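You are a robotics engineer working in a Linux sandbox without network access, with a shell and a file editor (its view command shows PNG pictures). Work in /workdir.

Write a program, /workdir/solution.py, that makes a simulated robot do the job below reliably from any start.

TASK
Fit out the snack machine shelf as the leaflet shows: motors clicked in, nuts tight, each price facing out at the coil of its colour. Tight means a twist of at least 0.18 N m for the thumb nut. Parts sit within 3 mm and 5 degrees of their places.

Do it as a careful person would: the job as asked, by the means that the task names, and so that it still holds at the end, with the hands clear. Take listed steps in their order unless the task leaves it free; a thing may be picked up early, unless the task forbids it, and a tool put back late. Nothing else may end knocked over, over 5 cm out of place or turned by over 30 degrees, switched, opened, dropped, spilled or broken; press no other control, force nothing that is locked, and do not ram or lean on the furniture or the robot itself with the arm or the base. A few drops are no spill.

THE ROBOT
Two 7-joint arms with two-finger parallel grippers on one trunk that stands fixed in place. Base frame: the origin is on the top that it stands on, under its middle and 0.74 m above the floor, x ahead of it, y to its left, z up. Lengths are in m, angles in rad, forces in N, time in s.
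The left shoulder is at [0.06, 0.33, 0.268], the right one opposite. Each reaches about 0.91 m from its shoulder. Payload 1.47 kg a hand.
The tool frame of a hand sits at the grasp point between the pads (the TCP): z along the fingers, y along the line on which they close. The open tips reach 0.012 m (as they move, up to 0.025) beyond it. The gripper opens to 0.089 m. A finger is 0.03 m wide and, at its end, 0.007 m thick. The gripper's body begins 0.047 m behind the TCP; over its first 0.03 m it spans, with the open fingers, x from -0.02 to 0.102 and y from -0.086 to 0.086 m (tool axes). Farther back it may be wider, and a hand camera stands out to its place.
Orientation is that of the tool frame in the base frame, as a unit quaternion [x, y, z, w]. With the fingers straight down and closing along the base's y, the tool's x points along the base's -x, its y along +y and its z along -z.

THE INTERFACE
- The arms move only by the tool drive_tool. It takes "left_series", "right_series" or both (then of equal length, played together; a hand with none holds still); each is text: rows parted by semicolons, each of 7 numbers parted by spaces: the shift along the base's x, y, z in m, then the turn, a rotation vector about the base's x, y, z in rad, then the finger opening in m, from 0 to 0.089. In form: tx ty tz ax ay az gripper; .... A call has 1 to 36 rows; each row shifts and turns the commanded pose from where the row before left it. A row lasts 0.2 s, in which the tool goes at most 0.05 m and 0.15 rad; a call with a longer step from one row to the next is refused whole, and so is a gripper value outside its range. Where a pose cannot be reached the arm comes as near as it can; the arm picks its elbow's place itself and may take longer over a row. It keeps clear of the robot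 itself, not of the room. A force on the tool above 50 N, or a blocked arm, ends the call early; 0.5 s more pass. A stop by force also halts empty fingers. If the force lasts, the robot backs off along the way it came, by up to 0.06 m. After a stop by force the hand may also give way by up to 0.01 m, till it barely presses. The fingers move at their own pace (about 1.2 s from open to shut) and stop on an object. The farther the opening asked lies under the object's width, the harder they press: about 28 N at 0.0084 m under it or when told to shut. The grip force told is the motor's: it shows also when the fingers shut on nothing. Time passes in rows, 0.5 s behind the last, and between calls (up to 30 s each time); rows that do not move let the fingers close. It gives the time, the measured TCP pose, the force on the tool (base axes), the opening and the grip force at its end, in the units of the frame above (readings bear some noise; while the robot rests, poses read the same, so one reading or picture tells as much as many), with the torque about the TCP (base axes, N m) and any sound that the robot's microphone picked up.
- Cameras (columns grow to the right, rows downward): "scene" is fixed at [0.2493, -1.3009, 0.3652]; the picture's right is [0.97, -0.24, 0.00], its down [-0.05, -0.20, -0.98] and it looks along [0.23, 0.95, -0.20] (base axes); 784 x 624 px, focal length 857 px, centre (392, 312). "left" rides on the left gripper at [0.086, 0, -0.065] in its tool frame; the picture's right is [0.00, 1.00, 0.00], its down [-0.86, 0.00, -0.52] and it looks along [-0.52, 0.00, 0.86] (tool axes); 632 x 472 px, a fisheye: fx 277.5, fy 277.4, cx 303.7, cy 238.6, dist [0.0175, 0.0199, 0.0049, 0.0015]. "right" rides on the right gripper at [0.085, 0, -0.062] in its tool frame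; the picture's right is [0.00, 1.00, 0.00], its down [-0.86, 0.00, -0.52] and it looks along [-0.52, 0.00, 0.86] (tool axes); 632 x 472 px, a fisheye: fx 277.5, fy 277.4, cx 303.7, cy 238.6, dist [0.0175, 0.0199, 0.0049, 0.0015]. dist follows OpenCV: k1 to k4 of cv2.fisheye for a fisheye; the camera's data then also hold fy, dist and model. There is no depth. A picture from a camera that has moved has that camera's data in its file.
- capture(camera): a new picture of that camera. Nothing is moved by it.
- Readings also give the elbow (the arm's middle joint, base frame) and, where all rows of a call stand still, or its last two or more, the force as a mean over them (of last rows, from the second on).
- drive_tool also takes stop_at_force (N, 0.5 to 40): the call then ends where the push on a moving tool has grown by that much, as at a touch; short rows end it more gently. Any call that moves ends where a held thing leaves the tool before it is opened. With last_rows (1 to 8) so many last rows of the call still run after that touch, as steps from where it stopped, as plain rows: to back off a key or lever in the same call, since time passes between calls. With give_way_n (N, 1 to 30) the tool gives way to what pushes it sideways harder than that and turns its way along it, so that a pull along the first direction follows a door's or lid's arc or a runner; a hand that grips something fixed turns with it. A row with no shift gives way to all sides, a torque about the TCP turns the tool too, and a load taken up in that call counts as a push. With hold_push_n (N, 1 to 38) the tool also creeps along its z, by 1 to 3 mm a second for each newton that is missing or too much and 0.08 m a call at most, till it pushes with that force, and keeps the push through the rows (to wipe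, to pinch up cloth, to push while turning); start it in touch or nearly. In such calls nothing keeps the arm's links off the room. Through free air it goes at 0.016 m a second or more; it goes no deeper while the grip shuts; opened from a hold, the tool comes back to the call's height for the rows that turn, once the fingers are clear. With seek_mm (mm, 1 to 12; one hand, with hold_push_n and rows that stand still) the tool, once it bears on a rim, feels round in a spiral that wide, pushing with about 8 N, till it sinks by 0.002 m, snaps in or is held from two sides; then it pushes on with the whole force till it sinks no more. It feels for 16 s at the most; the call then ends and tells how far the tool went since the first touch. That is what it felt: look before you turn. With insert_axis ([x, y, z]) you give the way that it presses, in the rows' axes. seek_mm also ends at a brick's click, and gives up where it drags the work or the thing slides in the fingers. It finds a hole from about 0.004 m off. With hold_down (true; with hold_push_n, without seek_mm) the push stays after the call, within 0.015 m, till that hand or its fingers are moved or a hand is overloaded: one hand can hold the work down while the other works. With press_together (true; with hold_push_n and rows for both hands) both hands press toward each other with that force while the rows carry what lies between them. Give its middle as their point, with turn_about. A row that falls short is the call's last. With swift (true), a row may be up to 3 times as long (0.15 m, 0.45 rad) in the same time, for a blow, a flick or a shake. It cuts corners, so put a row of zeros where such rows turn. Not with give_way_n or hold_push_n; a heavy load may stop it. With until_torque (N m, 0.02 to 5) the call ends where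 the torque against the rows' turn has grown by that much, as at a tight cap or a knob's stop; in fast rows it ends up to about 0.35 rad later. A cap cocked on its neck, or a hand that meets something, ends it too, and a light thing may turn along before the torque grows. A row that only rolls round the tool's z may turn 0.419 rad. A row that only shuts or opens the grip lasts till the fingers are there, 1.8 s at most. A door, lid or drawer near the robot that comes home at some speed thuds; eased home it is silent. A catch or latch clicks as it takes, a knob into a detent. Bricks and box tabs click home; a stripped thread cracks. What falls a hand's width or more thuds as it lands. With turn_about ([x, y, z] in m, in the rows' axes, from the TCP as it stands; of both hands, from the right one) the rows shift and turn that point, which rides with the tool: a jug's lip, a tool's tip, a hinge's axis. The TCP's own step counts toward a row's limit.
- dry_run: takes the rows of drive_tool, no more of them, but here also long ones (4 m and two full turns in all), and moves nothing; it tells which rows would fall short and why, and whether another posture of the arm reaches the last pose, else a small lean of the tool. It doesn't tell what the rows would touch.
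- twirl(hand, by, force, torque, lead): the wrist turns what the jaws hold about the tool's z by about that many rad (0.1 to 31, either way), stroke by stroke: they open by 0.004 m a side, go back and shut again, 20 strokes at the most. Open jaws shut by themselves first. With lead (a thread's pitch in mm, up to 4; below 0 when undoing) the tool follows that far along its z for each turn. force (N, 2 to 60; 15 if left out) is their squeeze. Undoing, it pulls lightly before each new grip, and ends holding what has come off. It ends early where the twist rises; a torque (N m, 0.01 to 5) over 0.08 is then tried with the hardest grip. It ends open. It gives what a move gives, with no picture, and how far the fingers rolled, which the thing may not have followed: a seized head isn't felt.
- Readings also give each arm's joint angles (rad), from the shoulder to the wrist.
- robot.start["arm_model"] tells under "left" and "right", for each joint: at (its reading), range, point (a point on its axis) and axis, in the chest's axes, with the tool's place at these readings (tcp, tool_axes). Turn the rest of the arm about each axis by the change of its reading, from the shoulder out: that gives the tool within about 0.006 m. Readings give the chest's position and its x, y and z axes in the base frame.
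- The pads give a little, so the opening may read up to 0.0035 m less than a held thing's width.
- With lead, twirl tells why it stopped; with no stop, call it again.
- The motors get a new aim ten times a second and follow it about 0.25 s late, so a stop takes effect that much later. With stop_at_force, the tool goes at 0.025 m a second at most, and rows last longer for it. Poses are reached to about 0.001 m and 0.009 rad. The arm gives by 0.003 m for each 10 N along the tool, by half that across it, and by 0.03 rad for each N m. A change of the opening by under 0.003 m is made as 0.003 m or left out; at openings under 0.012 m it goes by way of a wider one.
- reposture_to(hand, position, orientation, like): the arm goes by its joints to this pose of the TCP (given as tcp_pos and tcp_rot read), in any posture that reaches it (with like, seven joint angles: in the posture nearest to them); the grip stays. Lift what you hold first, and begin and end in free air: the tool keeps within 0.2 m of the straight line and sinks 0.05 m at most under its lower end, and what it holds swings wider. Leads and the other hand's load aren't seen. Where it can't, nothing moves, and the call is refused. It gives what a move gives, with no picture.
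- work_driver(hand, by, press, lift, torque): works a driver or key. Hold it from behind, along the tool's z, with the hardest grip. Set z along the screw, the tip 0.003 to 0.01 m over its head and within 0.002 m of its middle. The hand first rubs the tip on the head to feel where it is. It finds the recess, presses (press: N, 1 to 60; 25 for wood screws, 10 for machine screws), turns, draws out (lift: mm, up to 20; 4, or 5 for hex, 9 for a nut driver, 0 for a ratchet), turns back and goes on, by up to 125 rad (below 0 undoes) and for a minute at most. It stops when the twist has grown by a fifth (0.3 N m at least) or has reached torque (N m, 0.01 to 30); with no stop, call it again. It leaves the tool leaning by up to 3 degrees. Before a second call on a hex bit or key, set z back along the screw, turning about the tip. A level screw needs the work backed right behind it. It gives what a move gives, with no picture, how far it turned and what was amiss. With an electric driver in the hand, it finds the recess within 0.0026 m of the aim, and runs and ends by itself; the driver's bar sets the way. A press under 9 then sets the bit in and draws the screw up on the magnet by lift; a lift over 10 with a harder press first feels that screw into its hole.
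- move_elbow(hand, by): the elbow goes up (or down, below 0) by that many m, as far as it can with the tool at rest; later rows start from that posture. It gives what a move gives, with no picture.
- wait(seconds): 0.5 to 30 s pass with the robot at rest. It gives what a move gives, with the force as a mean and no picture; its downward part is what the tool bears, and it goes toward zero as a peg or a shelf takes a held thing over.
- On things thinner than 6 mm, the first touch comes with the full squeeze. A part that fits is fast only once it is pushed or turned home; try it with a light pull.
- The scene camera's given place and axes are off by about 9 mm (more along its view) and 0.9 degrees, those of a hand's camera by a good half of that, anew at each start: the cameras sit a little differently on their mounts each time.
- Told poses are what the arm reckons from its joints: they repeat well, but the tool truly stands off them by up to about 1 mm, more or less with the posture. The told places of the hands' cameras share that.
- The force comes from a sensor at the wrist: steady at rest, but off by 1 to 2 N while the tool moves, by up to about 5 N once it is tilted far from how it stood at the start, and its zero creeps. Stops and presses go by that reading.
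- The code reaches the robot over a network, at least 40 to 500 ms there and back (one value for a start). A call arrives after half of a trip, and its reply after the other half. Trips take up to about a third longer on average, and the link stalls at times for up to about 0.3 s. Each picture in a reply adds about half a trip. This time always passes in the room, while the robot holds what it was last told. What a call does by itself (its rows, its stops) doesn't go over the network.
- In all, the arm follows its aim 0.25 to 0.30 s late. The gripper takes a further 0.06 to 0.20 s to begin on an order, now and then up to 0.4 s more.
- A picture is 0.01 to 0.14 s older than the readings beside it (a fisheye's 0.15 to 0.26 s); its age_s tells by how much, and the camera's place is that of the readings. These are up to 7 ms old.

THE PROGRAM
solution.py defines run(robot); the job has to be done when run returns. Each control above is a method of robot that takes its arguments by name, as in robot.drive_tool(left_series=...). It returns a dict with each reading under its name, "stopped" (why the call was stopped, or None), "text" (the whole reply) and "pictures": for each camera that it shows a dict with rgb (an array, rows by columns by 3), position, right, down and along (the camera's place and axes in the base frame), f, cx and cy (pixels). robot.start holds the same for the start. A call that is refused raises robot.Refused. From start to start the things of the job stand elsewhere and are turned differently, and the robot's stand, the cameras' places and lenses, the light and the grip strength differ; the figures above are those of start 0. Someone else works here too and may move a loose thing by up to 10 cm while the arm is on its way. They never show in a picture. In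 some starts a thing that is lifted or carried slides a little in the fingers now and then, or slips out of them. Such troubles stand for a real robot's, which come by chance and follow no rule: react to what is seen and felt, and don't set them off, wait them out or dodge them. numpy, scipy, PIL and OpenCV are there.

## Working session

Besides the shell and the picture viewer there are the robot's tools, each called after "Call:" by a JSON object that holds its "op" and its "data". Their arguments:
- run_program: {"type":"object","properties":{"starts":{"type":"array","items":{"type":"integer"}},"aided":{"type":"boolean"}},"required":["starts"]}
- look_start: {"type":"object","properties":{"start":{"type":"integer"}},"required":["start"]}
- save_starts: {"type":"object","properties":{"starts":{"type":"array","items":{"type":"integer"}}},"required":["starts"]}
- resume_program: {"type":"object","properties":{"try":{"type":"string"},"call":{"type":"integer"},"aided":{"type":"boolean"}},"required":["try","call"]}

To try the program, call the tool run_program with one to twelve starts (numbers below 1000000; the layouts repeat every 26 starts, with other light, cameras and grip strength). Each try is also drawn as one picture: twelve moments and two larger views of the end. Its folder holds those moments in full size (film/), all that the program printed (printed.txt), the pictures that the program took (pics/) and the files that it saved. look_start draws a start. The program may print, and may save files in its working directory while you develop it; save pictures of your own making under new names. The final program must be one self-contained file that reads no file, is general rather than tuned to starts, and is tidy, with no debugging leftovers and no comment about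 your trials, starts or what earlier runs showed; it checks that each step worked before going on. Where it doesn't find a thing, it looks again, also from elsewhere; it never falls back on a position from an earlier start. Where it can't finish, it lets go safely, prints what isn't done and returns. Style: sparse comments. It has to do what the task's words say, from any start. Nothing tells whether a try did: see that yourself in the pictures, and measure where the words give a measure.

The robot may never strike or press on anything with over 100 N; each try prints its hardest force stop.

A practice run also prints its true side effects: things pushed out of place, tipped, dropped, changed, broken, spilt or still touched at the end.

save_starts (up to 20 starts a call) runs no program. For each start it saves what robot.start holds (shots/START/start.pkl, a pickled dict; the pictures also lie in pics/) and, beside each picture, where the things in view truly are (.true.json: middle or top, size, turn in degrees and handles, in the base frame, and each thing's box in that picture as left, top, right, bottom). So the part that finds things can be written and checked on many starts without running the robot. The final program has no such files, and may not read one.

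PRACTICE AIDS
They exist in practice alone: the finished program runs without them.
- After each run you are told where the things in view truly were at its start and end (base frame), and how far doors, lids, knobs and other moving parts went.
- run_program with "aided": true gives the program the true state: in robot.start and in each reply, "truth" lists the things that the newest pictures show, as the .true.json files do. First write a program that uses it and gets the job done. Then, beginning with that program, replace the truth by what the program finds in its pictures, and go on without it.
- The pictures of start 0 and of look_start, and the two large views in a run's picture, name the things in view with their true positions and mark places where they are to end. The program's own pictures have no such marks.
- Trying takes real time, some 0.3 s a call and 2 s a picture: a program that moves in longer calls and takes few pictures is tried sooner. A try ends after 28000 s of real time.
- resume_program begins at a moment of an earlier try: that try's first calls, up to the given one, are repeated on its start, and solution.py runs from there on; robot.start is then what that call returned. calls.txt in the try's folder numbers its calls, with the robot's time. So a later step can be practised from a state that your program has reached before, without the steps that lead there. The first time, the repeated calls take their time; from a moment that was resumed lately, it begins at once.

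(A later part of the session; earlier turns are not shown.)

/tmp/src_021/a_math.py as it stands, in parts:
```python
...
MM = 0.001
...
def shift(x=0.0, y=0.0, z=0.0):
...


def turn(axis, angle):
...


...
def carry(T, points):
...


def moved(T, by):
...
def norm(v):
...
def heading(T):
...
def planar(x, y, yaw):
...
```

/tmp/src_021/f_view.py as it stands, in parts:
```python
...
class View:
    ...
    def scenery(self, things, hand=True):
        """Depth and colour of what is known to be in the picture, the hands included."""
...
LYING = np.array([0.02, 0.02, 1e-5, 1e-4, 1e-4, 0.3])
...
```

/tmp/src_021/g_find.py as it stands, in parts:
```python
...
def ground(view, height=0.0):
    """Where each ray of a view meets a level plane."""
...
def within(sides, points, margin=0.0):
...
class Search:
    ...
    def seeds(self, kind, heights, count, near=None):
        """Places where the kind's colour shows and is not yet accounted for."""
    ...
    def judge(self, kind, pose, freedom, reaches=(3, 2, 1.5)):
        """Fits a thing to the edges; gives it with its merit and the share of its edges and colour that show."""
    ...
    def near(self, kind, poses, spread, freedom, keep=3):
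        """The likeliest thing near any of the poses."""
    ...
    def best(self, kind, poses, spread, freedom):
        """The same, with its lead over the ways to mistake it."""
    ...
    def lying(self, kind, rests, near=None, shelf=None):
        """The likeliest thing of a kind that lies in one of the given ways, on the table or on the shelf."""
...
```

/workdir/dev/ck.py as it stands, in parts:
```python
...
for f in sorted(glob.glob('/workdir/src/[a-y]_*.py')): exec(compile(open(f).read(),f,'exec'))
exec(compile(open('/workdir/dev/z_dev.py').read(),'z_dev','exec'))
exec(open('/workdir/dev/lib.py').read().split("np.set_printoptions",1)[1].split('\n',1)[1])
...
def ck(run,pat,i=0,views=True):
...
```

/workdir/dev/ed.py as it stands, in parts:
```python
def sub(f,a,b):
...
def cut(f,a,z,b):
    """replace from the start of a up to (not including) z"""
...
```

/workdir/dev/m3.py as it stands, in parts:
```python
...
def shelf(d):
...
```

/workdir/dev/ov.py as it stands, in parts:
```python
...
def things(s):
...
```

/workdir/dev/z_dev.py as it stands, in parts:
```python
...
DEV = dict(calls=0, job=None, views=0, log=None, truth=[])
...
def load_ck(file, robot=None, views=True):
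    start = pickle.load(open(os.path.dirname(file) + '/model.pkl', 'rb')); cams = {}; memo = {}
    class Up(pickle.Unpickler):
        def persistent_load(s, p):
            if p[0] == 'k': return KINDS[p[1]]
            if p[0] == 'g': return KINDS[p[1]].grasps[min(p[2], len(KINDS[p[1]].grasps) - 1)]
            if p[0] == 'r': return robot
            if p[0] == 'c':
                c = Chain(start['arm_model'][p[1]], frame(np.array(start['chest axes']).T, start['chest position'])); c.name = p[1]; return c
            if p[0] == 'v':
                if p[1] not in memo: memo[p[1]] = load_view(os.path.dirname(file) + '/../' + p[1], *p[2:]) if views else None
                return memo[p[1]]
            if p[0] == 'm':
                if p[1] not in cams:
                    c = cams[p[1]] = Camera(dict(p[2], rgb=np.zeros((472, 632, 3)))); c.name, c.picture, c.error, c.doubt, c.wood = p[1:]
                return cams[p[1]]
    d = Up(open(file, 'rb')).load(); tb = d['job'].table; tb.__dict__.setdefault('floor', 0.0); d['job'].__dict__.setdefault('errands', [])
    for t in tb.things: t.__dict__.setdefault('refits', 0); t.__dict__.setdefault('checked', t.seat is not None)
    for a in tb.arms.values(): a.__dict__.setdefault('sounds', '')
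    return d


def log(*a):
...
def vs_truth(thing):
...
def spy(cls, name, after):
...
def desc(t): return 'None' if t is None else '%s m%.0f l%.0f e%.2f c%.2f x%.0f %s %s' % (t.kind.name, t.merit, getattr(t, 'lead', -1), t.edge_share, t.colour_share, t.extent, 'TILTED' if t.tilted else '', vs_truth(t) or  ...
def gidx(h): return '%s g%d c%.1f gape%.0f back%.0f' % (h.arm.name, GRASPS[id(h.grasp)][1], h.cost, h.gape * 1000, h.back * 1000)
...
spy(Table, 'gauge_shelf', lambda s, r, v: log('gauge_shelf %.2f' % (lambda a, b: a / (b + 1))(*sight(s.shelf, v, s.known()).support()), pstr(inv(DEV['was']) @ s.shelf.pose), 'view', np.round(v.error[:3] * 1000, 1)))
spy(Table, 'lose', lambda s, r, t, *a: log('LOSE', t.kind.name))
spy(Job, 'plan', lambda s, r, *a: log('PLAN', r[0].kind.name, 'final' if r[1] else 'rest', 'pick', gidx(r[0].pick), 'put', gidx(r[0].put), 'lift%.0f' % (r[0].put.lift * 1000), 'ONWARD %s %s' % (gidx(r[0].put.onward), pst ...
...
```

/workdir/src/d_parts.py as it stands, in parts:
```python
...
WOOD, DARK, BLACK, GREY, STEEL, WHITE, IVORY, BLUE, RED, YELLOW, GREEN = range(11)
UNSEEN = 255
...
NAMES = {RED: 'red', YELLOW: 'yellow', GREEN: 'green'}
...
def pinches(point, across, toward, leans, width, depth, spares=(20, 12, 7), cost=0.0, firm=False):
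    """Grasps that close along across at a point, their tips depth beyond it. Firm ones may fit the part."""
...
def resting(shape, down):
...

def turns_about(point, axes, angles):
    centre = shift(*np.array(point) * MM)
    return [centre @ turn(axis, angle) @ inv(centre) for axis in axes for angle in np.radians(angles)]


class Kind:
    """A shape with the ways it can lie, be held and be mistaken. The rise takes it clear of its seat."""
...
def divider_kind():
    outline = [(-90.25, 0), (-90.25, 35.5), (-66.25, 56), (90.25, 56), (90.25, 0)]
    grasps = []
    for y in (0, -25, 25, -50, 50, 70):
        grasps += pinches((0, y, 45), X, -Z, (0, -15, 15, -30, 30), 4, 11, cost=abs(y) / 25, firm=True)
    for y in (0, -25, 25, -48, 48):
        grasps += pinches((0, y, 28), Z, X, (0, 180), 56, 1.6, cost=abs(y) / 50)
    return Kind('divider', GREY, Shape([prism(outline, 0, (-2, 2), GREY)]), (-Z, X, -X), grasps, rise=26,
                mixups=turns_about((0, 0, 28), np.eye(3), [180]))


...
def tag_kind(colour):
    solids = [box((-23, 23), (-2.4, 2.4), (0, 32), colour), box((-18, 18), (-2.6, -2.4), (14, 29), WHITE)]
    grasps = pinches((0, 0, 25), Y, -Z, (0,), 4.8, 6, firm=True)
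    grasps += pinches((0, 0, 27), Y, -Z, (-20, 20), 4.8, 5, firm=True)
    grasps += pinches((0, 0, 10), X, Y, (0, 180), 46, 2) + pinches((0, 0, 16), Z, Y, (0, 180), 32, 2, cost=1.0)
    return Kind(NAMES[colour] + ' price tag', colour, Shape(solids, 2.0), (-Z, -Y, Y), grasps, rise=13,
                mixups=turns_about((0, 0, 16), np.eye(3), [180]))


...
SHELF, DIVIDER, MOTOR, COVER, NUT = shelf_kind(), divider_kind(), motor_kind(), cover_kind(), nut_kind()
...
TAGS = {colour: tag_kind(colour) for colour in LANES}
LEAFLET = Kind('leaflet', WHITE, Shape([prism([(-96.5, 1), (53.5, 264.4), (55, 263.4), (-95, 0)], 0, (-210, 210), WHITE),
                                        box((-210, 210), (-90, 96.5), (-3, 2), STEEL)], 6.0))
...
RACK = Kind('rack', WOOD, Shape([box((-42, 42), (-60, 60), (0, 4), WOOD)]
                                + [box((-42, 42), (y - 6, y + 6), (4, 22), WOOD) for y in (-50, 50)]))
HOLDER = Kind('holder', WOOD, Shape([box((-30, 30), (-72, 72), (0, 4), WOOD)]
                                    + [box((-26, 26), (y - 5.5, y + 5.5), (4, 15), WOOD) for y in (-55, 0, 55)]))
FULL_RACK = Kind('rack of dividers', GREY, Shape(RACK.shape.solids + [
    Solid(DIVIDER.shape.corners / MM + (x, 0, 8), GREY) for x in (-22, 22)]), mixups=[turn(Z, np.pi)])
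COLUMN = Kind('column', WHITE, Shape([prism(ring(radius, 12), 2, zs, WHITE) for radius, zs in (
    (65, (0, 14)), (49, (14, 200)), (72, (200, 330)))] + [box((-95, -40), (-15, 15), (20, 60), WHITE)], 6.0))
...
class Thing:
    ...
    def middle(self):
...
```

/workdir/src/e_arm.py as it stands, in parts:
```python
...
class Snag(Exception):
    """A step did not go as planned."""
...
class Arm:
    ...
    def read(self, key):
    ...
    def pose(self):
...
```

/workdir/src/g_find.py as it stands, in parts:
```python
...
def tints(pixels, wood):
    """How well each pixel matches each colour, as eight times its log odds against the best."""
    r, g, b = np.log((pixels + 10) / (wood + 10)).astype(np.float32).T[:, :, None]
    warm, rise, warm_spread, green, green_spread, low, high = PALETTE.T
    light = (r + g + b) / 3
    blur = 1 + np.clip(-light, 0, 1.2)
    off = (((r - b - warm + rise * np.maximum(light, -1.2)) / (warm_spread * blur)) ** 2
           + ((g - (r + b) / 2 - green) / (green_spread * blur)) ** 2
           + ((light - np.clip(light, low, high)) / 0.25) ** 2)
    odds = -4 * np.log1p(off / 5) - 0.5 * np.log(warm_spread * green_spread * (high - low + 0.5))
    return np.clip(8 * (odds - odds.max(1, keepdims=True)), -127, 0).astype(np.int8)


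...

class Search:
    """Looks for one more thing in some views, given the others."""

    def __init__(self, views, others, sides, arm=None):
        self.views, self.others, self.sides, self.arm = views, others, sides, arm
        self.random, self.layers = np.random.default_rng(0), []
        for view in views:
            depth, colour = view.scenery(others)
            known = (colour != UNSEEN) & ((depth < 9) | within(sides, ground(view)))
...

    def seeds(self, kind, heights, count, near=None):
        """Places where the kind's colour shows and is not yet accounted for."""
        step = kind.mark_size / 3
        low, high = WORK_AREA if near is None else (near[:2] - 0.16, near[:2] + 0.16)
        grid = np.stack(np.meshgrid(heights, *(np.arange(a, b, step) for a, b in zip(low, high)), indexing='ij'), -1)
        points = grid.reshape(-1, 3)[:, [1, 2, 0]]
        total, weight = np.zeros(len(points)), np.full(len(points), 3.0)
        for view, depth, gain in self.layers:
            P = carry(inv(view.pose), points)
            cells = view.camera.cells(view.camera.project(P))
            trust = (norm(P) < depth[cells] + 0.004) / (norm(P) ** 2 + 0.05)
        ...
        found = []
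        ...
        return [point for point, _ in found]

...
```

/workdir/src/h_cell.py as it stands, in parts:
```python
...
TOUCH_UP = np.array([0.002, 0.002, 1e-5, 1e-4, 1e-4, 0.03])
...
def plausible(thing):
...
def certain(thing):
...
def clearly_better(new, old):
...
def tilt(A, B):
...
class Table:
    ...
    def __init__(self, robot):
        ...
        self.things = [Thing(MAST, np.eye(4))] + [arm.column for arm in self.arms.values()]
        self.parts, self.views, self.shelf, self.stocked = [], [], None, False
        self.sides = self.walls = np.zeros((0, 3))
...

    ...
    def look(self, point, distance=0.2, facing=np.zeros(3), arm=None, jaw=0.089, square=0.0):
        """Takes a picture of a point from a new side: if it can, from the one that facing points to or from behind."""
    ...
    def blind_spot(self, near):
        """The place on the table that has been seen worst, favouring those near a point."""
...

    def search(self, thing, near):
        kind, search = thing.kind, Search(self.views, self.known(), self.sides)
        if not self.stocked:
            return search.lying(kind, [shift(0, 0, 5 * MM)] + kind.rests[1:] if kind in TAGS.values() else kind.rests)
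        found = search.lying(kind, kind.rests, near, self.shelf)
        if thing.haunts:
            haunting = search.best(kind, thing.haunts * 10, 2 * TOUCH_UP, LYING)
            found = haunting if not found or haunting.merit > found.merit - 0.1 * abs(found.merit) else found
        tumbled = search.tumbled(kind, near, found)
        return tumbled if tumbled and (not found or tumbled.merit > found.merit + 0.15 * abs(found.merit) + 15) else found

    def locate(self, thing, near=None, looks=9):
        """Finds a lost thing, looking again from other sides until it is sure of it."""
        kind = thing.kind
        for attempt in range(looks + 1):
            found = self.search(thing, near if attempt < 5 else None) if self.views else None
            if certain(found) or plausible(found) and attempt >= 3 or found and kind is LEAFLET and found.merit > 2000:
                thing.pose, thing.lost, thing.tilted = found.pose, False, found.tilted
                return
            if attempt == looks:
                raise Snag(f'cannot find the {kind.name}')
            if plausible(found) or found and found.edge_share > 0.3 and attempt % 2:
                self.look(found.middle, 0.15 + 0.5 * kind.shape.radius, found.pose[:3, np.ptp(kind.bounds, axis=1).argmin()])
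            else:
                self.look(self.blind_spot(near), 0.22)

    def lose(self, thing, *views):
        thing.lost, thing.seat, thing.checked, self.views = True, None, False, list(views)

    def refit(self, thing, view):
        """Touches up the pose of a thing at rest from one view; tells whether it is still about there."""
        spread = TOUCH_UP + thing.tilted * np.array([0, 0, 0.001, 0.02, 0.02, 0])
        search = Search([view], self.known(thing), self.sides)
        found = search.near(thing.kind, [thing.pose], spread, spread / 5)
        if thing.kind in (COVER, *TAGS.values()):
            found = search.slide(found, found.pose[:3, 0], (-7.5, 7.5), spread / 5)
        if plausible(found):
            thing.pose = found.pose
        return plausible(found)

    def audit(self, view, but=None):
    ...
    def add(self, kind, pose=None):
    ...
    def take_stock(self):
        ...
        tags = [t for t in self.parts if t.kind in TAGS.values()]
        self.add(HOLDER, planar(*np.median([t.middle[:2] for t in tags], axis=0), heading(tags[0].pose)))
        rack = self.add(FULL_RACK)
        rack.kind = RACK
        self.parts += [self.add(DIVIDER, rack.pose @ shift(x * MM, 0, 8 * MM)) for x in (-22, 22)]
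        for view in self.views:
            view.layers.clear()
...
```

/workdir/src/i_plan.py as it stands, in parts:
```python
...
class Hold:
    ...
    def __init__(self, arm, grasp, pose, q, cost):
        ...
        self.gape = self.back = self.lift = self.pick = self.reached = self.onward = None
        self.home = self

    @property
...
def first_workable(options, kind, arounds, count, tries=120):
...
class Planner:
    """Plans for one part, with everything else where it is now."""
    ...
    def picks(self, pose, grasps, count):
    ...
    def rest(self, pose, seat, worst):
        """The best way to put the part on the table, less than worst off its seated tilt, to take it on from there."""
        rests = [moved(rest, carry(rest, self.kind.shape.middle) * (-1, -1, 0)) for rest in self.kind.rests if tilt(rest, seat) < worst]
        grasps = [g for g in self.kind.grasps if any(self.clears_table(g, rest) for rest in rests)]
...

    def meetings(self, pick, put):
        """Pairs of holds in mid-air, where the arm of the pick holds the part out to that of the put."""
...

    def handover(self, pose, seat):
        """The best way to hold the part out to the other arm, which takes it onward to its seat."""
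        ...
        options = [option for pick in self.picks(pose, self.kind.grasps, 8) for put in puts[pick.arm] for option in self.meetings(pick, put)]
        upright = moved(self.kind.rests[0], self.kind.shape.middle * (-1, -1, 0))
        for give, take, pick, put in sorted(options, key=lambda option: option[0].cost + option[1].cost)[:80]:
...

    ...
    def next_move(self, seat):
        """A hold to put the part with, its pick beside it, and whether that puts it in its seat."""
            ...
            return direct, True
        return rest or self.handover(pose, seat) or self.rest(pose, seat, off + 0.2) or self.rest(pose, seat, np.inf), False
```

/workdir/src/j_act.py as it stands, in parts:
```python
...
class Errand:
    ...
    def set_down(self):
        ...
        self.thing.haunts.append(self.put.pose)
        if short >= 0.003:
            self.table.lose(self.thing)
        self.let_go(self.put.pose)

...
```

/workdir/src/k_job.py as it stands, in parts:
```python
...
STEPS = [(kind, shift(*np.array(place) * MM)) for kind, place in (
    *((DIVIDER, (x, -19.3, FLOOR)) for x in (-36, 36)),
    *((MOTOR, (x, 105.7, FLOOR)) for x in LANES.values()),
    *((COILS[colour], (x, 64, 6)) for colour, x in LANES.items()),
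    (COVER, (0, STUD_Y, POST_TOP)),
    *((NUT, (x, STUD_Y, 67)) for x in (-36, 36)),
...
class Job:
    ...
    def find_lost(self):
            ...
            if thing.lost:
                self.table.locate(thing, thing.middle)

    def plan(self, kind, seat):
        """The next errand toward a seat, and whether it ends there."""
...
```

View /workdir/v/a.png

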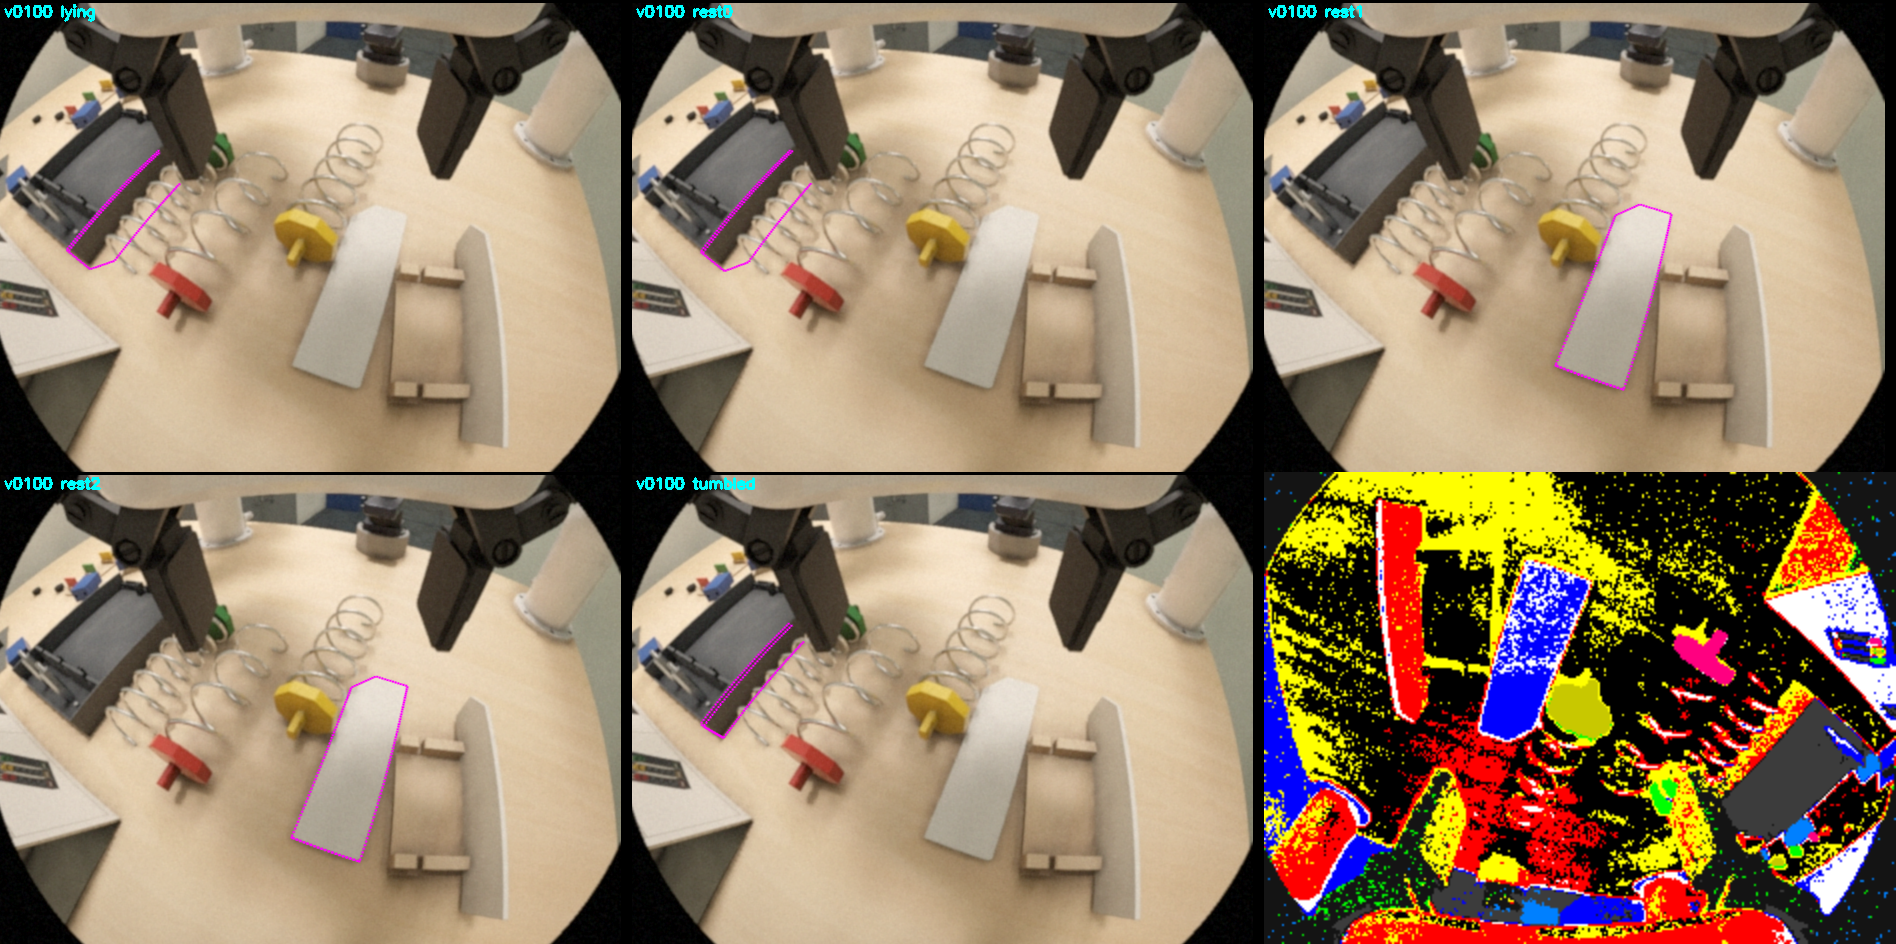

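```bash
cd /workdir && python3 - <<'E'
exec(open('/workdir/dev/ed.py').read())
sub('g_find.py',"    return np.clip(8 * (odds - odds.max(1, keepdims=True)), -127, 0).astype(np.int8)",
"""    odds[:, GREY] = np.maximum(odds[:, GREY], odds[:, STEEL] - 0.5)  # grey looks colder where it faces the lamps
    return np.clip(8 * (odds - odds.max(1, keepdims=True)), -127, 0).astype(np.int8)""")
cut('g_find.py',"class Search:","    def seeds(",'''def outlines(view, depth, colour):
    """The cells along the edges of known things."""
    depth, colour = (a.reshape(view.camera.grid_shape) for a in (depth, colour))
    jumps = [cv2.morphologyEx(a, cv2.MORPH_GRADIENT, np.ones((2, 2), np.uint8)) for a in (depth, colour)]
    return ((jumps[0] > 0.04 * depth) | (jumps[1] > 0)).ravel()


class Search:
    """Looks for one more thing in some views, given the others. A wary search takes no edge of theirs for its own."""

    def __init__(self, views, others, sides, arm=None, wary=False):
        self.views, self.others, self.sides, self.arm = views, others, sides, arm
        self.random, self.layers = np.random.default_rng(0), []
        for view in views:
            depth, colour = view.scenery(others)
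            known = (colour != UNSEEN) & ((depth < 9) | within(sides, ground(view)))
            behind = np.take_along_axis(view.tints, np.where(known, colour, 0)[:, None].astype(int), 1)
            gain = np.tanh((view.tints - np.maximum(behind, -32).astype(np.float32)) / 24) * known[:, None]
            if wary:
                gain[depth < 9, GREY] *= 0.3
                depth[outlines(view, depth, colour)] = 0
            self.layers.append((view, depth, gain.astype(np.float16)))

''')
cut('h_cell.py',"    def search(self","    def lose(self",'''    def search(self, thing, near):
        kind, search = thing.kind, Search(self.views, self.known(), self.sides, wary=self.stocked and thing.kind is DIVIDER)
        perched = [shift(0, 0, PERCH[kind] * MM)] if kind in PERCH else []
        if not self.stocked:
            return search.lying(kind, perched + kind.rests[len(perched):])
        found = search.lying(kind, perched + kind.rests, near, self.shelf)
        if thing.haunts:
            haunting = search.best(kind, thing.haunts * 10, 2 * TOUCH_UP, LYING)
            found = haunting if not found or haunting.merit > found.merit - 0.1 * abs(found.merit) else found
        tumbled = search.tumbled(kind, near, found)
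        return tumbled if tumbled and (not found or tumbled.merit > found.merit + 0.15 * abs(found.merit) + 15) else found

    def locate(self, thing, near=None, looks=9):
        """Finds a lost thing, looking again from other sides until it is sure of it."""
        kind = thing.kind
        for attempt in range(looks + 1):
            found = self.search(thing, near if attempt < 6 else None) if self.views else None
            if certain(found) and self.views[1:] or plausible(found) and attempt >= 3 or kind is LEAFLET and found and found.merit > 2000:
                thing.pose, thing.lost, thing.tilted = found.pose, False, found.tilted
                return
            if attempt == looks:
                raise Snag(f'cannot find the {kind.name}')
            if plausible(found) or found and found.edge_share > 0.3 and attempt % 2:
                self.look(found.middle, 0.15 + 0.5 * kind.shape.radius, found.pose[:3, np.ptp(kind.bounds, axis=1).argmin()])
            else:
                self.look(self.blind_spot(near), 0.22)

    def follow_stands(self):
        """Touches up the poses of the rack and the holder, which a falling part may have pushed."""
        for stand in self.stands:
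            views = [view for view in self.views[-4:] if norm(stand.middle - view.pose[:3, 3]) < 0.33]
            if views:
                search = Search(views, self.known(stand), self.sides)
                starts = [t.pose @ turn(Z, half) @ shift(*-place) for t in self.parts if t.kind in PERCH and t.seat is None
                          and tilt(t.pose, stand.pose) < 0.1 and (t.kind is DIVIDER) == (stand.kind is RACK)
                          for place in SLOTS[stand.kind] for half in (0, np.pi)]
                starts = [planar(*T[:2, 3], heading(T)) for T in [stand.pose] * 20 + starts]
                found = search.near(stand.kind, starts, np.array([0.008, 0.008, 0, 0, 0, 0.08]), LYING)
                if found.edge_share > 0.35:
                    stand.pose = clearly_better(found, search.judge(stand.kind, stand.pose, TOUCH_UP / 3)).pose

''')
sub('h_cell.py',"self.parts, self.views, self.shelf, self.stocked = [], [], None, False","self.parts, self.stands, self.views, self.shelf, self.stocked = [], [], [], None, False")
sub('h_cell.py',"""        self.add(HOLDER, planar(*np.median([t.middle[:2] for t in tags], axis=0), heading(tags[0].pose)))
        rack = self.add(FULL_RACK)
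        rack.kind = RACK
        self.parts += [self.add(DIVIDER, rack.pose @ shift(x * MM, 0, 8 * MM)) for x in (-22, 22)]
""","""        holder = self.add(HOLDER, planar(*np.median([t.middle[:2] for t in tags], axis=0), heading(tags[0].pose)))
        rack = self.add(FULL_RACK)
        rack.kind, self.stands = RACK, [rack, holder]
        self.parts += [self.add(DIVIDER, rack.pose @ shift(*place)) for place in SLOTS[RACK]]
""")
sub('d_parts.py',"COLUMN = Kind(","""PERCH = {DIVIDER: 8, **dict.fromkeys(TAGS.values(), 5)}
SLOTS = {RACK: np.array([(x, 0, 8) for x in (-22, 22)]) * MM, HOLDER: np.array([(0, y, 5) for y in (-55, 0, 55)]) * MM}
COLUMN = Kind(""")
sub('k_job.py',"""                self.table.locate(thing, thing.middle)
""","""                self.table.locate(thing, thing.middle)
                self.table.follow_stands()
""")
sub('d_parts.py',"""    for y in (0, -25, 25, -48, 48):
        grasps += pinches((0, y, 28), Z, X, (0, 180), 56, 1.6, cost=abs(y) / 50)
""","""    for y in (0, -25, 25, -48, 48, 70):
        grasps += pinches((0, y, 28), Z, X, (0, 180), 56, 1.6, cost=abs(y) / 50)
        grasps += pinches((0, y, 8), X, Z, (0,), 4, 8, cost=1 + abs(y) / 50)
    grasps += pinches((0, 82, 28), X, -Y, (0,), 4, 8, cost=2.0) + pinches((0, -82, 20), X, Y, (0,), 4, 8, cost=2.0)
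""")
sub('d_parts.py',"""    return Kind(NAMES[colour] + ' price tag'""","""    for point, toward in (((0, 0, 6), Z), ((17, 0, 16), -X), ((-17, 0, 16), X)):
        grasps += pinches(point, Y, toward, (0,), 4.8, 5, cost=1.0)
    return Kind(NAMES[colour] + ' price tag'""")
sub('d_parts.py',"""def turns_about(""","""def centred(shape, rest):
    return moved(rest, carry(rest, shape.middle) * (-1, -1, 0))


def turns_about(""")
sub('i_plan.py',"rests = [moved(rest, carry(rest, self.kind.shape.middle) * (-1, -1, 0)) for rest in self.kind.rests","rests = [centred(self.kind.shape, rest) for rest in self.kind.rests")
sub('i_plan.py',"upright = moved(self.kind.rests[0], self.kind.shape.middle * (-1, -1, 0))","upright = centred(self.kind.shape, self.kind.rests[0])")
sub('i_plan.py',"        self.home = self\n","        self.home, self.topples = self, False\n")
sub('i_plan.py',"    def meetings(self",'''    def topple(self, pose, seat):
        """A way to take the part anyhow and lean it on a free place, where it will fall over."""
        shape, spots = self.kind.shape, self.spots(pose[:3, 3], seat, 80)
        puts = self.puts([(pick, spot @ rest, odd) for pick in self.picks(pose, self.kind.grasps, 4) for side in (-0.6, 0.6)
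                          for rest in [centred(shape, resting(shape, pick.grasp.pose[:3, :3] @ (0, side, 1)))] for spot, odd in spots])
        put = next(filter(self.portable, first_workable(puts, self.kind, self.arounds, 12)), None)
        if put:
            put.topples = True
        return put

    def meetings(self''')
sub('i_plan.py',"        return rest or self.handover(pose, seat) or self.rest(pose, seat, off + 0.2) or self.rest(pose, seat, np.inf), False",
"""        return (rest or self.handover(pose, seat) or self.rest(pose, seat, off + 0.2) or self.rest(pose, seat, np.inf)
                or self.topple(pose, seat)), False""")
sub('j_act.py',"        if short >= 0.003:\n            self.table.lose(self.thing)","        if short >= 0.003 or self.put.topples:\n            self.table.lose(self.thing)")
sub('/workdir/dev/z_dev.py',"tb.__dict__.setdefault('floor', 0.0);","tb.__dict__.setdefault('floor', 0.0); tb.__dict__.setdefault('stands', [t for t in tb.things if t.kind in (RACK, HOLDER)]);")
sub('/workdir/dev/z_dev.py',"spy(Table, 'lose',","spy(Table, 'follow_stands', lambda s, r: log('stands', *[t.kind.name + ' ' + vs_truth(t) for t in s.stands]))\nspy(Table, 'lose',")
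E
cat > dev/t21.py <<'E'
exec(open('/workdir/dev/ck.py').read())
# search + plan at checkpoints: run:call ...
for a in sys.argv[1:]:
    if ':' in a: run,a=a.split(':')
    DEV['echo']=False; job=ck(run,a+'_snap'); tb=job.table; t0=time.time()
    for th in [t for t in tb.parts if t.lost]:
        f=tb.search(th,th.middle); print(run,a,len(tb.views),'v',desc(f),certain(f),'%.0fs'%(time.time()-t0))
        if f: th.pose,th.lost,th.tilted=f.pose,False,f.tilted
    DEV['echo']=True; log2=log
    print('  was',*[vs_truth(t) for t in tb.stands]); tb.follow_stands()
    seat=tb.shelf.pose@[s for k,s in STEPS if k is th.kind][0]; put,final=Planner(tb,th).next_move(seat)
    print('  plan',put and (gidx(put.pick),gidx(put),final,put.topples,bool(put.onward)),'%.0fs'%(time.time()-t0))
E
sed -i "s/^ONLY = .*/ONLY = None/" dev/z_dev.py; OMP_NUM_THREADS=1 python3 dev/t21.py 022_start35:0100 0104 0111 0239 022_start26:0153 2>&1 | cut -c1-200
```

```text
022_start35 0100 1 v divider m1050 l38 e0.75 c0.80 x356  ERR [-1.0, 0.0, -0.0] yaw-66 tilt 90/90 False 6s
  was ERR [-0.0, 0.0, -0.0] yaw-0 tilt 0/0 ERR [-0.0, -4.0, -0.0] yaw3 tilt 0/0
stands holder ERR [-0.0, 0.0, -0.0] yaw-0 tilt 0/0 rack ERR [-1.0, 1.0, -0.0] yaw-180 tilt 0/0
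  plan ('left g90 c3.9 gape63 back85', 'left g90 c5.2 gape76 back85', False, False, True) 22s
  was ERR [-0.0, 0.0, -0.0] yaw-0 tilt 0/0 ERR [-0.0, -4.0, -0.0] yaw3 tilt 0/0
stands holder ERR [-0.0, 0.0, -0.0] yaw-0 tilt 0/0 rack ERR [-0.0, -0.0, -0.0] yaw0 tilt 0/0
  plan ('left g90 c3.9 gape63 back85', 'left g90 c5.2 gape76 back85', False, False, True) 17s
022_start35 0111 2 v divider m579 l56 e0.53 c0.33 x661  ERR [-1.0, 0.0, -0.0] yaw48 tilt 90/90 True 6s
  was ERR [-0.0, 0.0, -0.0] yaw-0 tilt 0/0 ERR [-0.0, -4.0, -0.0] yaw3 tilt 0/0
stands holder ERR [-0.0, 0.0, -0.0] yaw-0 tilt 0/0 rack ERR [-0.0, -4.0, -0.0] yaw3 tilt 0/0
  plan ('left g90 c4.4 gape63 back85', 'left g90 c5.7 gape76 back85', False, False, True) 16s
022_start35 0239 1 v red price tag m334 l206 e0.57 c0.77 x277  ERR [1.0, 1.0, -3.0] yaw-0 tilt 90/90 True 0s
  was ERR [-0.0, 0.0, -0.0] yaw-0 tilt 0/0 ERR [-3.0, 8.0, -10.0] yaw3 tilt 0/9
stands holder ERR [-0.0, 0.0, -1.0] yaw-0 tilt 0/0 rack ERR [-3.0, 8.0, -10.0] yaw3 tilt 0/9
  plan None 1s
022_start26 0153 3 v red price tag m833 l336 e0.80 c0.79 x560 TILTED ERR [0.0, -0.0, -1.0] yaw1 tilt 173/173 True 1s
  was ERR [-0.0, 1.0, -0.0] yaw1 tilt 0/0 ERR [-0.0, 0.0, 0.0] yaw0 tilt 0/0
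stands holder ERR [-0.0, 0.0, -0.0] yaw0 tilt 0/0 rack ERR [-0.0, 0.0, 0.0] yaw0 tilt 0/0
  plan ('right g15 c1.5 gape25 back85', 'right g15 c3.2 gape25 back85', False, True, False) 2s
```

```bash
cd /workdir && wc -l src/*.py dev/z_dev.py && ls runs | tail -30 && cat dev/z_dev.py
```

```text
    76 src/a_math.py
   100 src/b_shape.py
    62 src/c_kin.py
   238 src/d_parts.py
   346 src/e_arm.py
   260 src/f_view.py
   308 src/g_find.py
   376 src/h_cell.py
   235 src/i_plan.py
   207 src/j_act.py
   111 src/k_job.py
   177 dev/z_dev.py
  2496 total
015_start5
015_start6
015_start7
015_start8
015_start9
016_start0
016_start20
017_start0
017_start2
017_start20
017_start3
017_start5
017_start6
018_start6
019_start2
020_start1
020_start10
020_start12
020_start4
020_start7
020_start8
021_start32
021_start35
021_start36
021_start39
021_start40
021_start41
022_start26
022_start35
022_start39


# ================= development only
import io, os, pickle, sys, time, traceback
np.set_printoptions(suppress=True, precision=2, linewidth=200)
KINDS = {k.name: k for k in (SHELF, DIVIDER, MOTOR, COVER, NUT, LEAFLET, RACK, HOLDER, FULL_RACK, COLUMN, MAST, *COILS.values(), *TAGS.values())}
GRASPS = {id(g): (k.name, i) for k in KINDS.values() for i, g in enumerate(k.grasps)}
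DEV = dict(calls=0, job=None, views=0, log=None, truth=[])
RESUME = None
cv2.setNumThreads(1)


class Pk(pickle.Pickler):
    def persistent_id(s, o):
        if isinstance(o, Kind): return 'k', o.name
        if isinstance(o, Grasp): return ('g',) + GRASPS[id(o)]
        if isinstance(o, Counted): return 'r',
        if isinstance(o, Chain): return 'c', o.name
        if isinstance(o, View) and s.short: return 'v', o.file, o.arm, o.camera, o.error
        if isinstance(o, Camera): return 'm', o.name, o.picture, o.error, o.doubt, o.wood
    def reducer_override(s, o):
        if isinstance(o, type) and o.__name__ in ('Job', 'Table', 'Arm', 'Thing', 'Hold', 'Errand'): return eval, ('__import__("builtins").DEVG["%s"]' % o.__name__,)
        return NotImplemented
import builtins; builtins.DEVG = globals()


def load_view(file, arm, camera, error):
    d = pickle.load(open(file, 'rb')); v = View.__new__(View)
    v.camera, v.arm, v.opening, v.told, v.error, v.layers, v.file = camera, arm, d['opening'], d['told'], error, {}, file
    v.other_hand = Thing(hand_kind(d['hand'][0]), d['hand'][1]) if 'hand' in d else Thing(hand_kind(89), shift(0, 0, 5))
    v.image = cv2.imdecode(d['png'], 1); v.name = os.path.basename(file)[:-4]
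    wood = camera.wood; camera.wood = d['wood']; develop(v, np.zeros(len(camera.rays), bool)); camera.wood = wood
    return v


def load_ck(file, robot=None, views=True):
    start = pickle.load(open(os.path.dirname(file) + '/model.pkl', 'rb')); cams = {}; memo = {}
    class Up(pickle.Unpickler):
        def persistent_load(s, p):
            if p[0] == 'k': return KINDS[p[1]]
            if p[0] == 'g': return KINDS[p[1]].grasps[min(p[2], len(KINDS[p[1]].grasps) - 1)]
            if p[0] == 'r': return robot
            if p[0] == 'c':
                c = Chain(start['arm_model'][p[1]], frame(np.array(start['chest axes']).T, start['chest position'])); c.name = p[1]; return c
            if p[0] == 'v':
                if p[1] not in memo: memo[p[1]] = load_view(os.path.dirname(file) + '/../' + p[1], *p[2:]) if views else None
                return memo[p[1]]
            if p[0] == 'm':
                if p[1] not in cams:
                    c = cams[p[1]] = Camera(dict(p[2], rgb=np.zeros((472, 632, 3)))); c.name, c.picture, c.error, c.doubt, c.wood = p[1:]
                return cams[p[1]]
    d = Up(open(file, 'rb')).load(); tb = d['job'].table; tb.__dict__.setdefault('floor', 0.0); tb.__dict__.setdefault('stands', [t for t in tb.things if t.kind in (RACK, HOLDER)]); d['job'].__dict__.setdefault('errands', [])
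    for t in tb.things: t.__dict__.setdefault('refits', 0); t.__dict__.setdefault('checked', t.seat is not None)
    for a in tb.arms.values(): a.__dict__.setdefault('sounds', '')
    return d


def log(*a):
    if DEV['log']: print('%d t%.0f c%.0f' % (DEV['calls'], DEV['job'].table.state['time'] if DEV['job'] else 0, time.process_time()), *a, file=DEV['log'], flush=True)
    elif DEV.get('echo'): print(*a)


def checkpoint(tag, **extra):
    if not DEV['log']: return
    st = DEV['job'].table.state; keep = {k: st.pop(k) for k in ('pictures', 'arm_model') if k in st}
    p = Pk(open('ck%04d_%s.pkl' % (DEV['calls'], tag), 'wb')); p.short = True
    p.dump(dict(job=DEV['job'], truth=DEV['truth'], **extra)); st.update(keep)


def pstr(T): return '%s r%s' % (np.round(T[:3, 3] * 1000, 1).tolist(), np.round(np.degrees(Rotation.from_matrix(T[:3, :3]).as_rotvec()), 1).tolist())


def vs_truth(thing):
    want = {'red coil': 'red snack', 'yellow coil': 'yellow snack', 'green coil': 'green snack', 'motor': 'coil motor', 'rack of dividers': 'rack'}.get(thing.kind.name, thing.kind.name)
    c = [t for t in DEV['truth'] if want in t['name'] and not (want == 'divider' and 'rack' in t['name'])]
    if not c or thing.arm: return ''
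    t = min(c, key=lambda t: norm(thing.middle - t['centre']))
    return 'ERR %s yaw%.0f tilt %.0f/%.0f' % (np.round((thing.middle - t['centre']) * 1000).tolist(), np.degrees(wrap(heading(thing.pose) - np.radians(t['yaw']))), np.degrees(np.arccos(np.clip(thing.pose[2, 2], -1, 1))), t['tilt'])


class Counted:
    def __init__(s, robot): s.robot, s.start, s.Refused = robot, robot.start, robot.Refused
    def __getattr__(s, name):
        def call(**a):
            DEV['calls'] += 1
            try: r = getattr(s.robot, name)(**a)
            except s.Refused as e:
                log('  !', name, 'REFUSED', str(e)[:200]); raise
            for t in r.get('truth') or []:
                DEV['truth'] = [u for u in DEV['truth'] if u['name'] != t['name'] or norm(np.subtract(u['centre'], t['centre'])) > 0.012] + [t]
            h = a.get('hand') or ('left' if 'left_series' in a else 'right' if 'right_series' in a else None)
            if h:
                log('  .', name[:5], h[0], '%dr' % (a.get(h + '_series', '').count(';') + 1), {k: v for k, v in a.items() if k in ('stop_at_force', 'seek_mm', 'hold_push_n')} or '', np.round(np.array(r[h + '_tcp_pos']) * 1000, 1).tolist(), 'F', r[h + '_wrist_force'], 'op %.1f' % (r[h + '_opening'] * 1000), r.get('heard') or '', (r['stopped'] or '')[:110], r['text'].split('chest axes')[-1].split('\n', 1)[-1].replace('\n', '|')[:150] if name == 'twirl' or 'seek_mm' in a else '')
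            return r
        return call


def spy(cls, name, after):
    f = getattr(cls, name)
    def g(s, *a, **k):
        try: r = f(s, *a, **k)
        except Snag as e:
            if not getattr(e, 'told', 0): log('SNAG in', name, e)
            e.told = 1; raise
        after(s, r, *a); return r
    setattr(cls, name, g)


def before(cls, name, pre):
    f = getattr(cls, name)
    def g(s, *a, **k):
        pre(s, *a); return f(s, *a, **k)
    setattr(cls, name, g)


_camera = Camera.__init__
def _cam(s, picture): _camera(s, picture); s.picture = {k: v for k, v in picture.items() if k != 'rgb'}
Camera.__init__ = _cam


def _snap(s, v, arm):
    if not DEV['log']: return
    arm.camera.name = arm.name; v.file = os.path.basename(os.getcwd()) + '/v%04d.pkl' % DEV['calls']
    pickle.dump(dict(png=cv2.imencode('.png', v.image)[1], told=v.told, hand=(int(round(s.other(arm).read('opening') / MM)), v.other_hand.pose), opening=v.opening, wood=arm.camera.wood), open('../' + v.file, 'wb'))
    log('snap', arm.name); checkpoint('snap')


def held_err(t): return vs_truth(Thing(t.kind, t.placed))
def desc(t): return 'None' if t is None else '%s m%.0f l%.0f e%.2f c%.2f x%.0f %s %s' % (t.kind.name, t.merit, getattr(t, 'lead', -1), t.edge_share, t.colour_share, t.extent, 'TILTED' if t.tilted else '', vs_truth(t) or pstr(t.pose))
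def gidx(h): return '%s g%d c%.1f gape%.0f back%.0f' % (h.arm.name, GRASPS[id(h.grasp)][1], h.cost, h.gape * 1000, h.back * 1000)
spy(Table, 'snap', _snap)
spy(Table, 'search', lambda s, r, *a: log('search', desc(r)))
spy(Table, 'calibrate', lambda s, r, *a: log('calibrate %.2f' % r, vs_truth(s.shelf), [np.round(a.camera.error * 1000, 1).tolist() for a in s.arms.values()]))
spy(Table, 'refit', lambda s, r, t, v: log('refit', r, t.kind.name, pstr(t.pose @ inv(DEV['was'])).split(' r')[1], np.round((t.middle - carry(DEV['was'], t.kind.shape.middle)) * 1000, 1), vs_truth(t)))
before(Table, 'refit', lambda s, t, v: DEV.update(was=t.pose))
before(Table, 'gauge_load', lambda s, v, *a: DEV.update(was=v.arm.load.pose))
spy(Table, 'gauge_load', lambda s, r, v, side=None: log('gauge_load', 'SIDE' if side else '', np.round((v.arm.load.middle - carry(DEV['was'], v.arm.load.kind.shape.middle)) * 1000, 1), pstr(v.arm.load.pose @ inv(DEV['was'])).split(' r')[1], held_err(v.arm.load)))
before(Table, 'gauge_shelf', lambda s, v: DEV.update(was=s.shelf.pose))
spy(Table, 'gauge_shelf', lambda s, r, v: log('gauge_shelf %.2f' % (lambda a, b: a / (b + 1))(*sight(s.shelf, v, s.known()).support()), pstr(inv(DEV['was']) @ s.shelf.pose), 'view', np.round(v.error[:3] * 1000, 1)))
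spy(Table, 'follow_stands', lambda s, r: log('stands', *[t.kind.name + ' ' + vs_truth(t) for t in s.stands]))
spy(Table, 'lose', lambda s, r, t, *a: log('LOSE', t.kind.name))
spy(Job, 'plan', lambda s, r, *a: log('PLAN', r[0].kind.name, 'final' if r[1] else 'rest', 'pick', gidx(r[0].pick), 'put', gidx(r[0].put), 'lift%.0f' % (r[0].put.lift * 1000), 'ONWARD %s %s' % (gidx(r[0].put.onward), pstr(r[0].put.pose)) if r[0].put.onward else ''))
spy(Errand, 'lower', lambda s, r, *a: log('lower short %.1f' % (r[1] * 1000), 'off', np.round((s.arm.pose - r[0])[:3, 3] @ s.table.shelf.pose[:3, :3] * 1000, 1)))
Job.done = property(lambda s: len(STEPS) - len(s.pending()))
before(Job, 'attempt', lambda s, *a: (log('ATTEMPT', s.done, a[0].name), checkpoint('try%02d' % s.done)))
spy(Table, 'inspect', lambda s, r, t: log('inspect', desc(r), 'off', np.round((r.middle - t.middle) @ s.shelf.pose[:3, :3] * 1000, 1), pstr(inv(t.pose) @ r.pose).split(' r')[1]))
for _c, _names in ((Errand, 'size_up take take_over bring set_down insert tighten let_go give_up fit'), (Table, 'verify look'), (Job, 'attempt prepare recover find_lost')):
    for _n in _names.split():
        if hasattr(_c, _n): spy(_c, _n, lambda *a: None)
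DROP = {'divider': 1, 'red price tag': 1, 'yellow price tag': 1}
ONLY = None
if ONLY: STEPS[:] = [STEPS[i] for i in ONLY]
def _drop(e):
    if DROP.get(e.kind.name, 0) > 0 and not e.returns and e.put is not e.pick:
        DROP[e.kind.name] -= 1; a = e.arm; log('FORCED DROP', e.kind.name)
        a.glide(moved(a.aim, 0.06 * Z)); away = unit((e.put.tool - a.aim)[:3, 3] * (1, 1, 0))
        a.glide(moved(a.aim, np.random.uniform(0.02, 0.1) * away)); a.set_jaw(0.04); a.set_jaw(0.0); raise Snag('dropped')
before(Errand, 'bring', _drop)
_job = Job.__init__
def _init(s, robot):
    if RESUME:
        ck = load_ck(RESUME, robot); s.__dict__.update(ck['job'].__dict__); DEV['truth'] = ck['truth']
        s.table.state.update({k: v for k, v in robot.start.items() if k != 'pictures'}); s.prepare = lambda: None
        Job.prepare = lambda s: None; del s.prepare
        DEV['calls'] = int(os.path.basename(RESUME)[2:6]); open('model.pkl', 'wb').write(open(os.path.dirname(RESUME) + '/model.pkl', 'rb').read())
    else:
        _job(s, robot); pickle.dump({k: v for k, v in robot.start.items() if k != 'pictures'}, open('model.pkl', 'wb'))
        for a in s.table.arms.values(): a.chain.name = a.name
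    DEV['job'] = s
Job.__init__ = _init
_run = run
def run(robot):
    DEV['log'] = open('log.txt', 'w'); DEV['truth'] = list(robot.start.get('truth') or [])
    try: _run(Counted(robot))
    except Exception: log(traceback.format_exc()); print(traceback.format_exc()[-500:])
    import resource
    log('END done', DEV['job'].done, 'MB', resource.getrusage(0).ru_maxrss // 1024); checkpoint('end')
```

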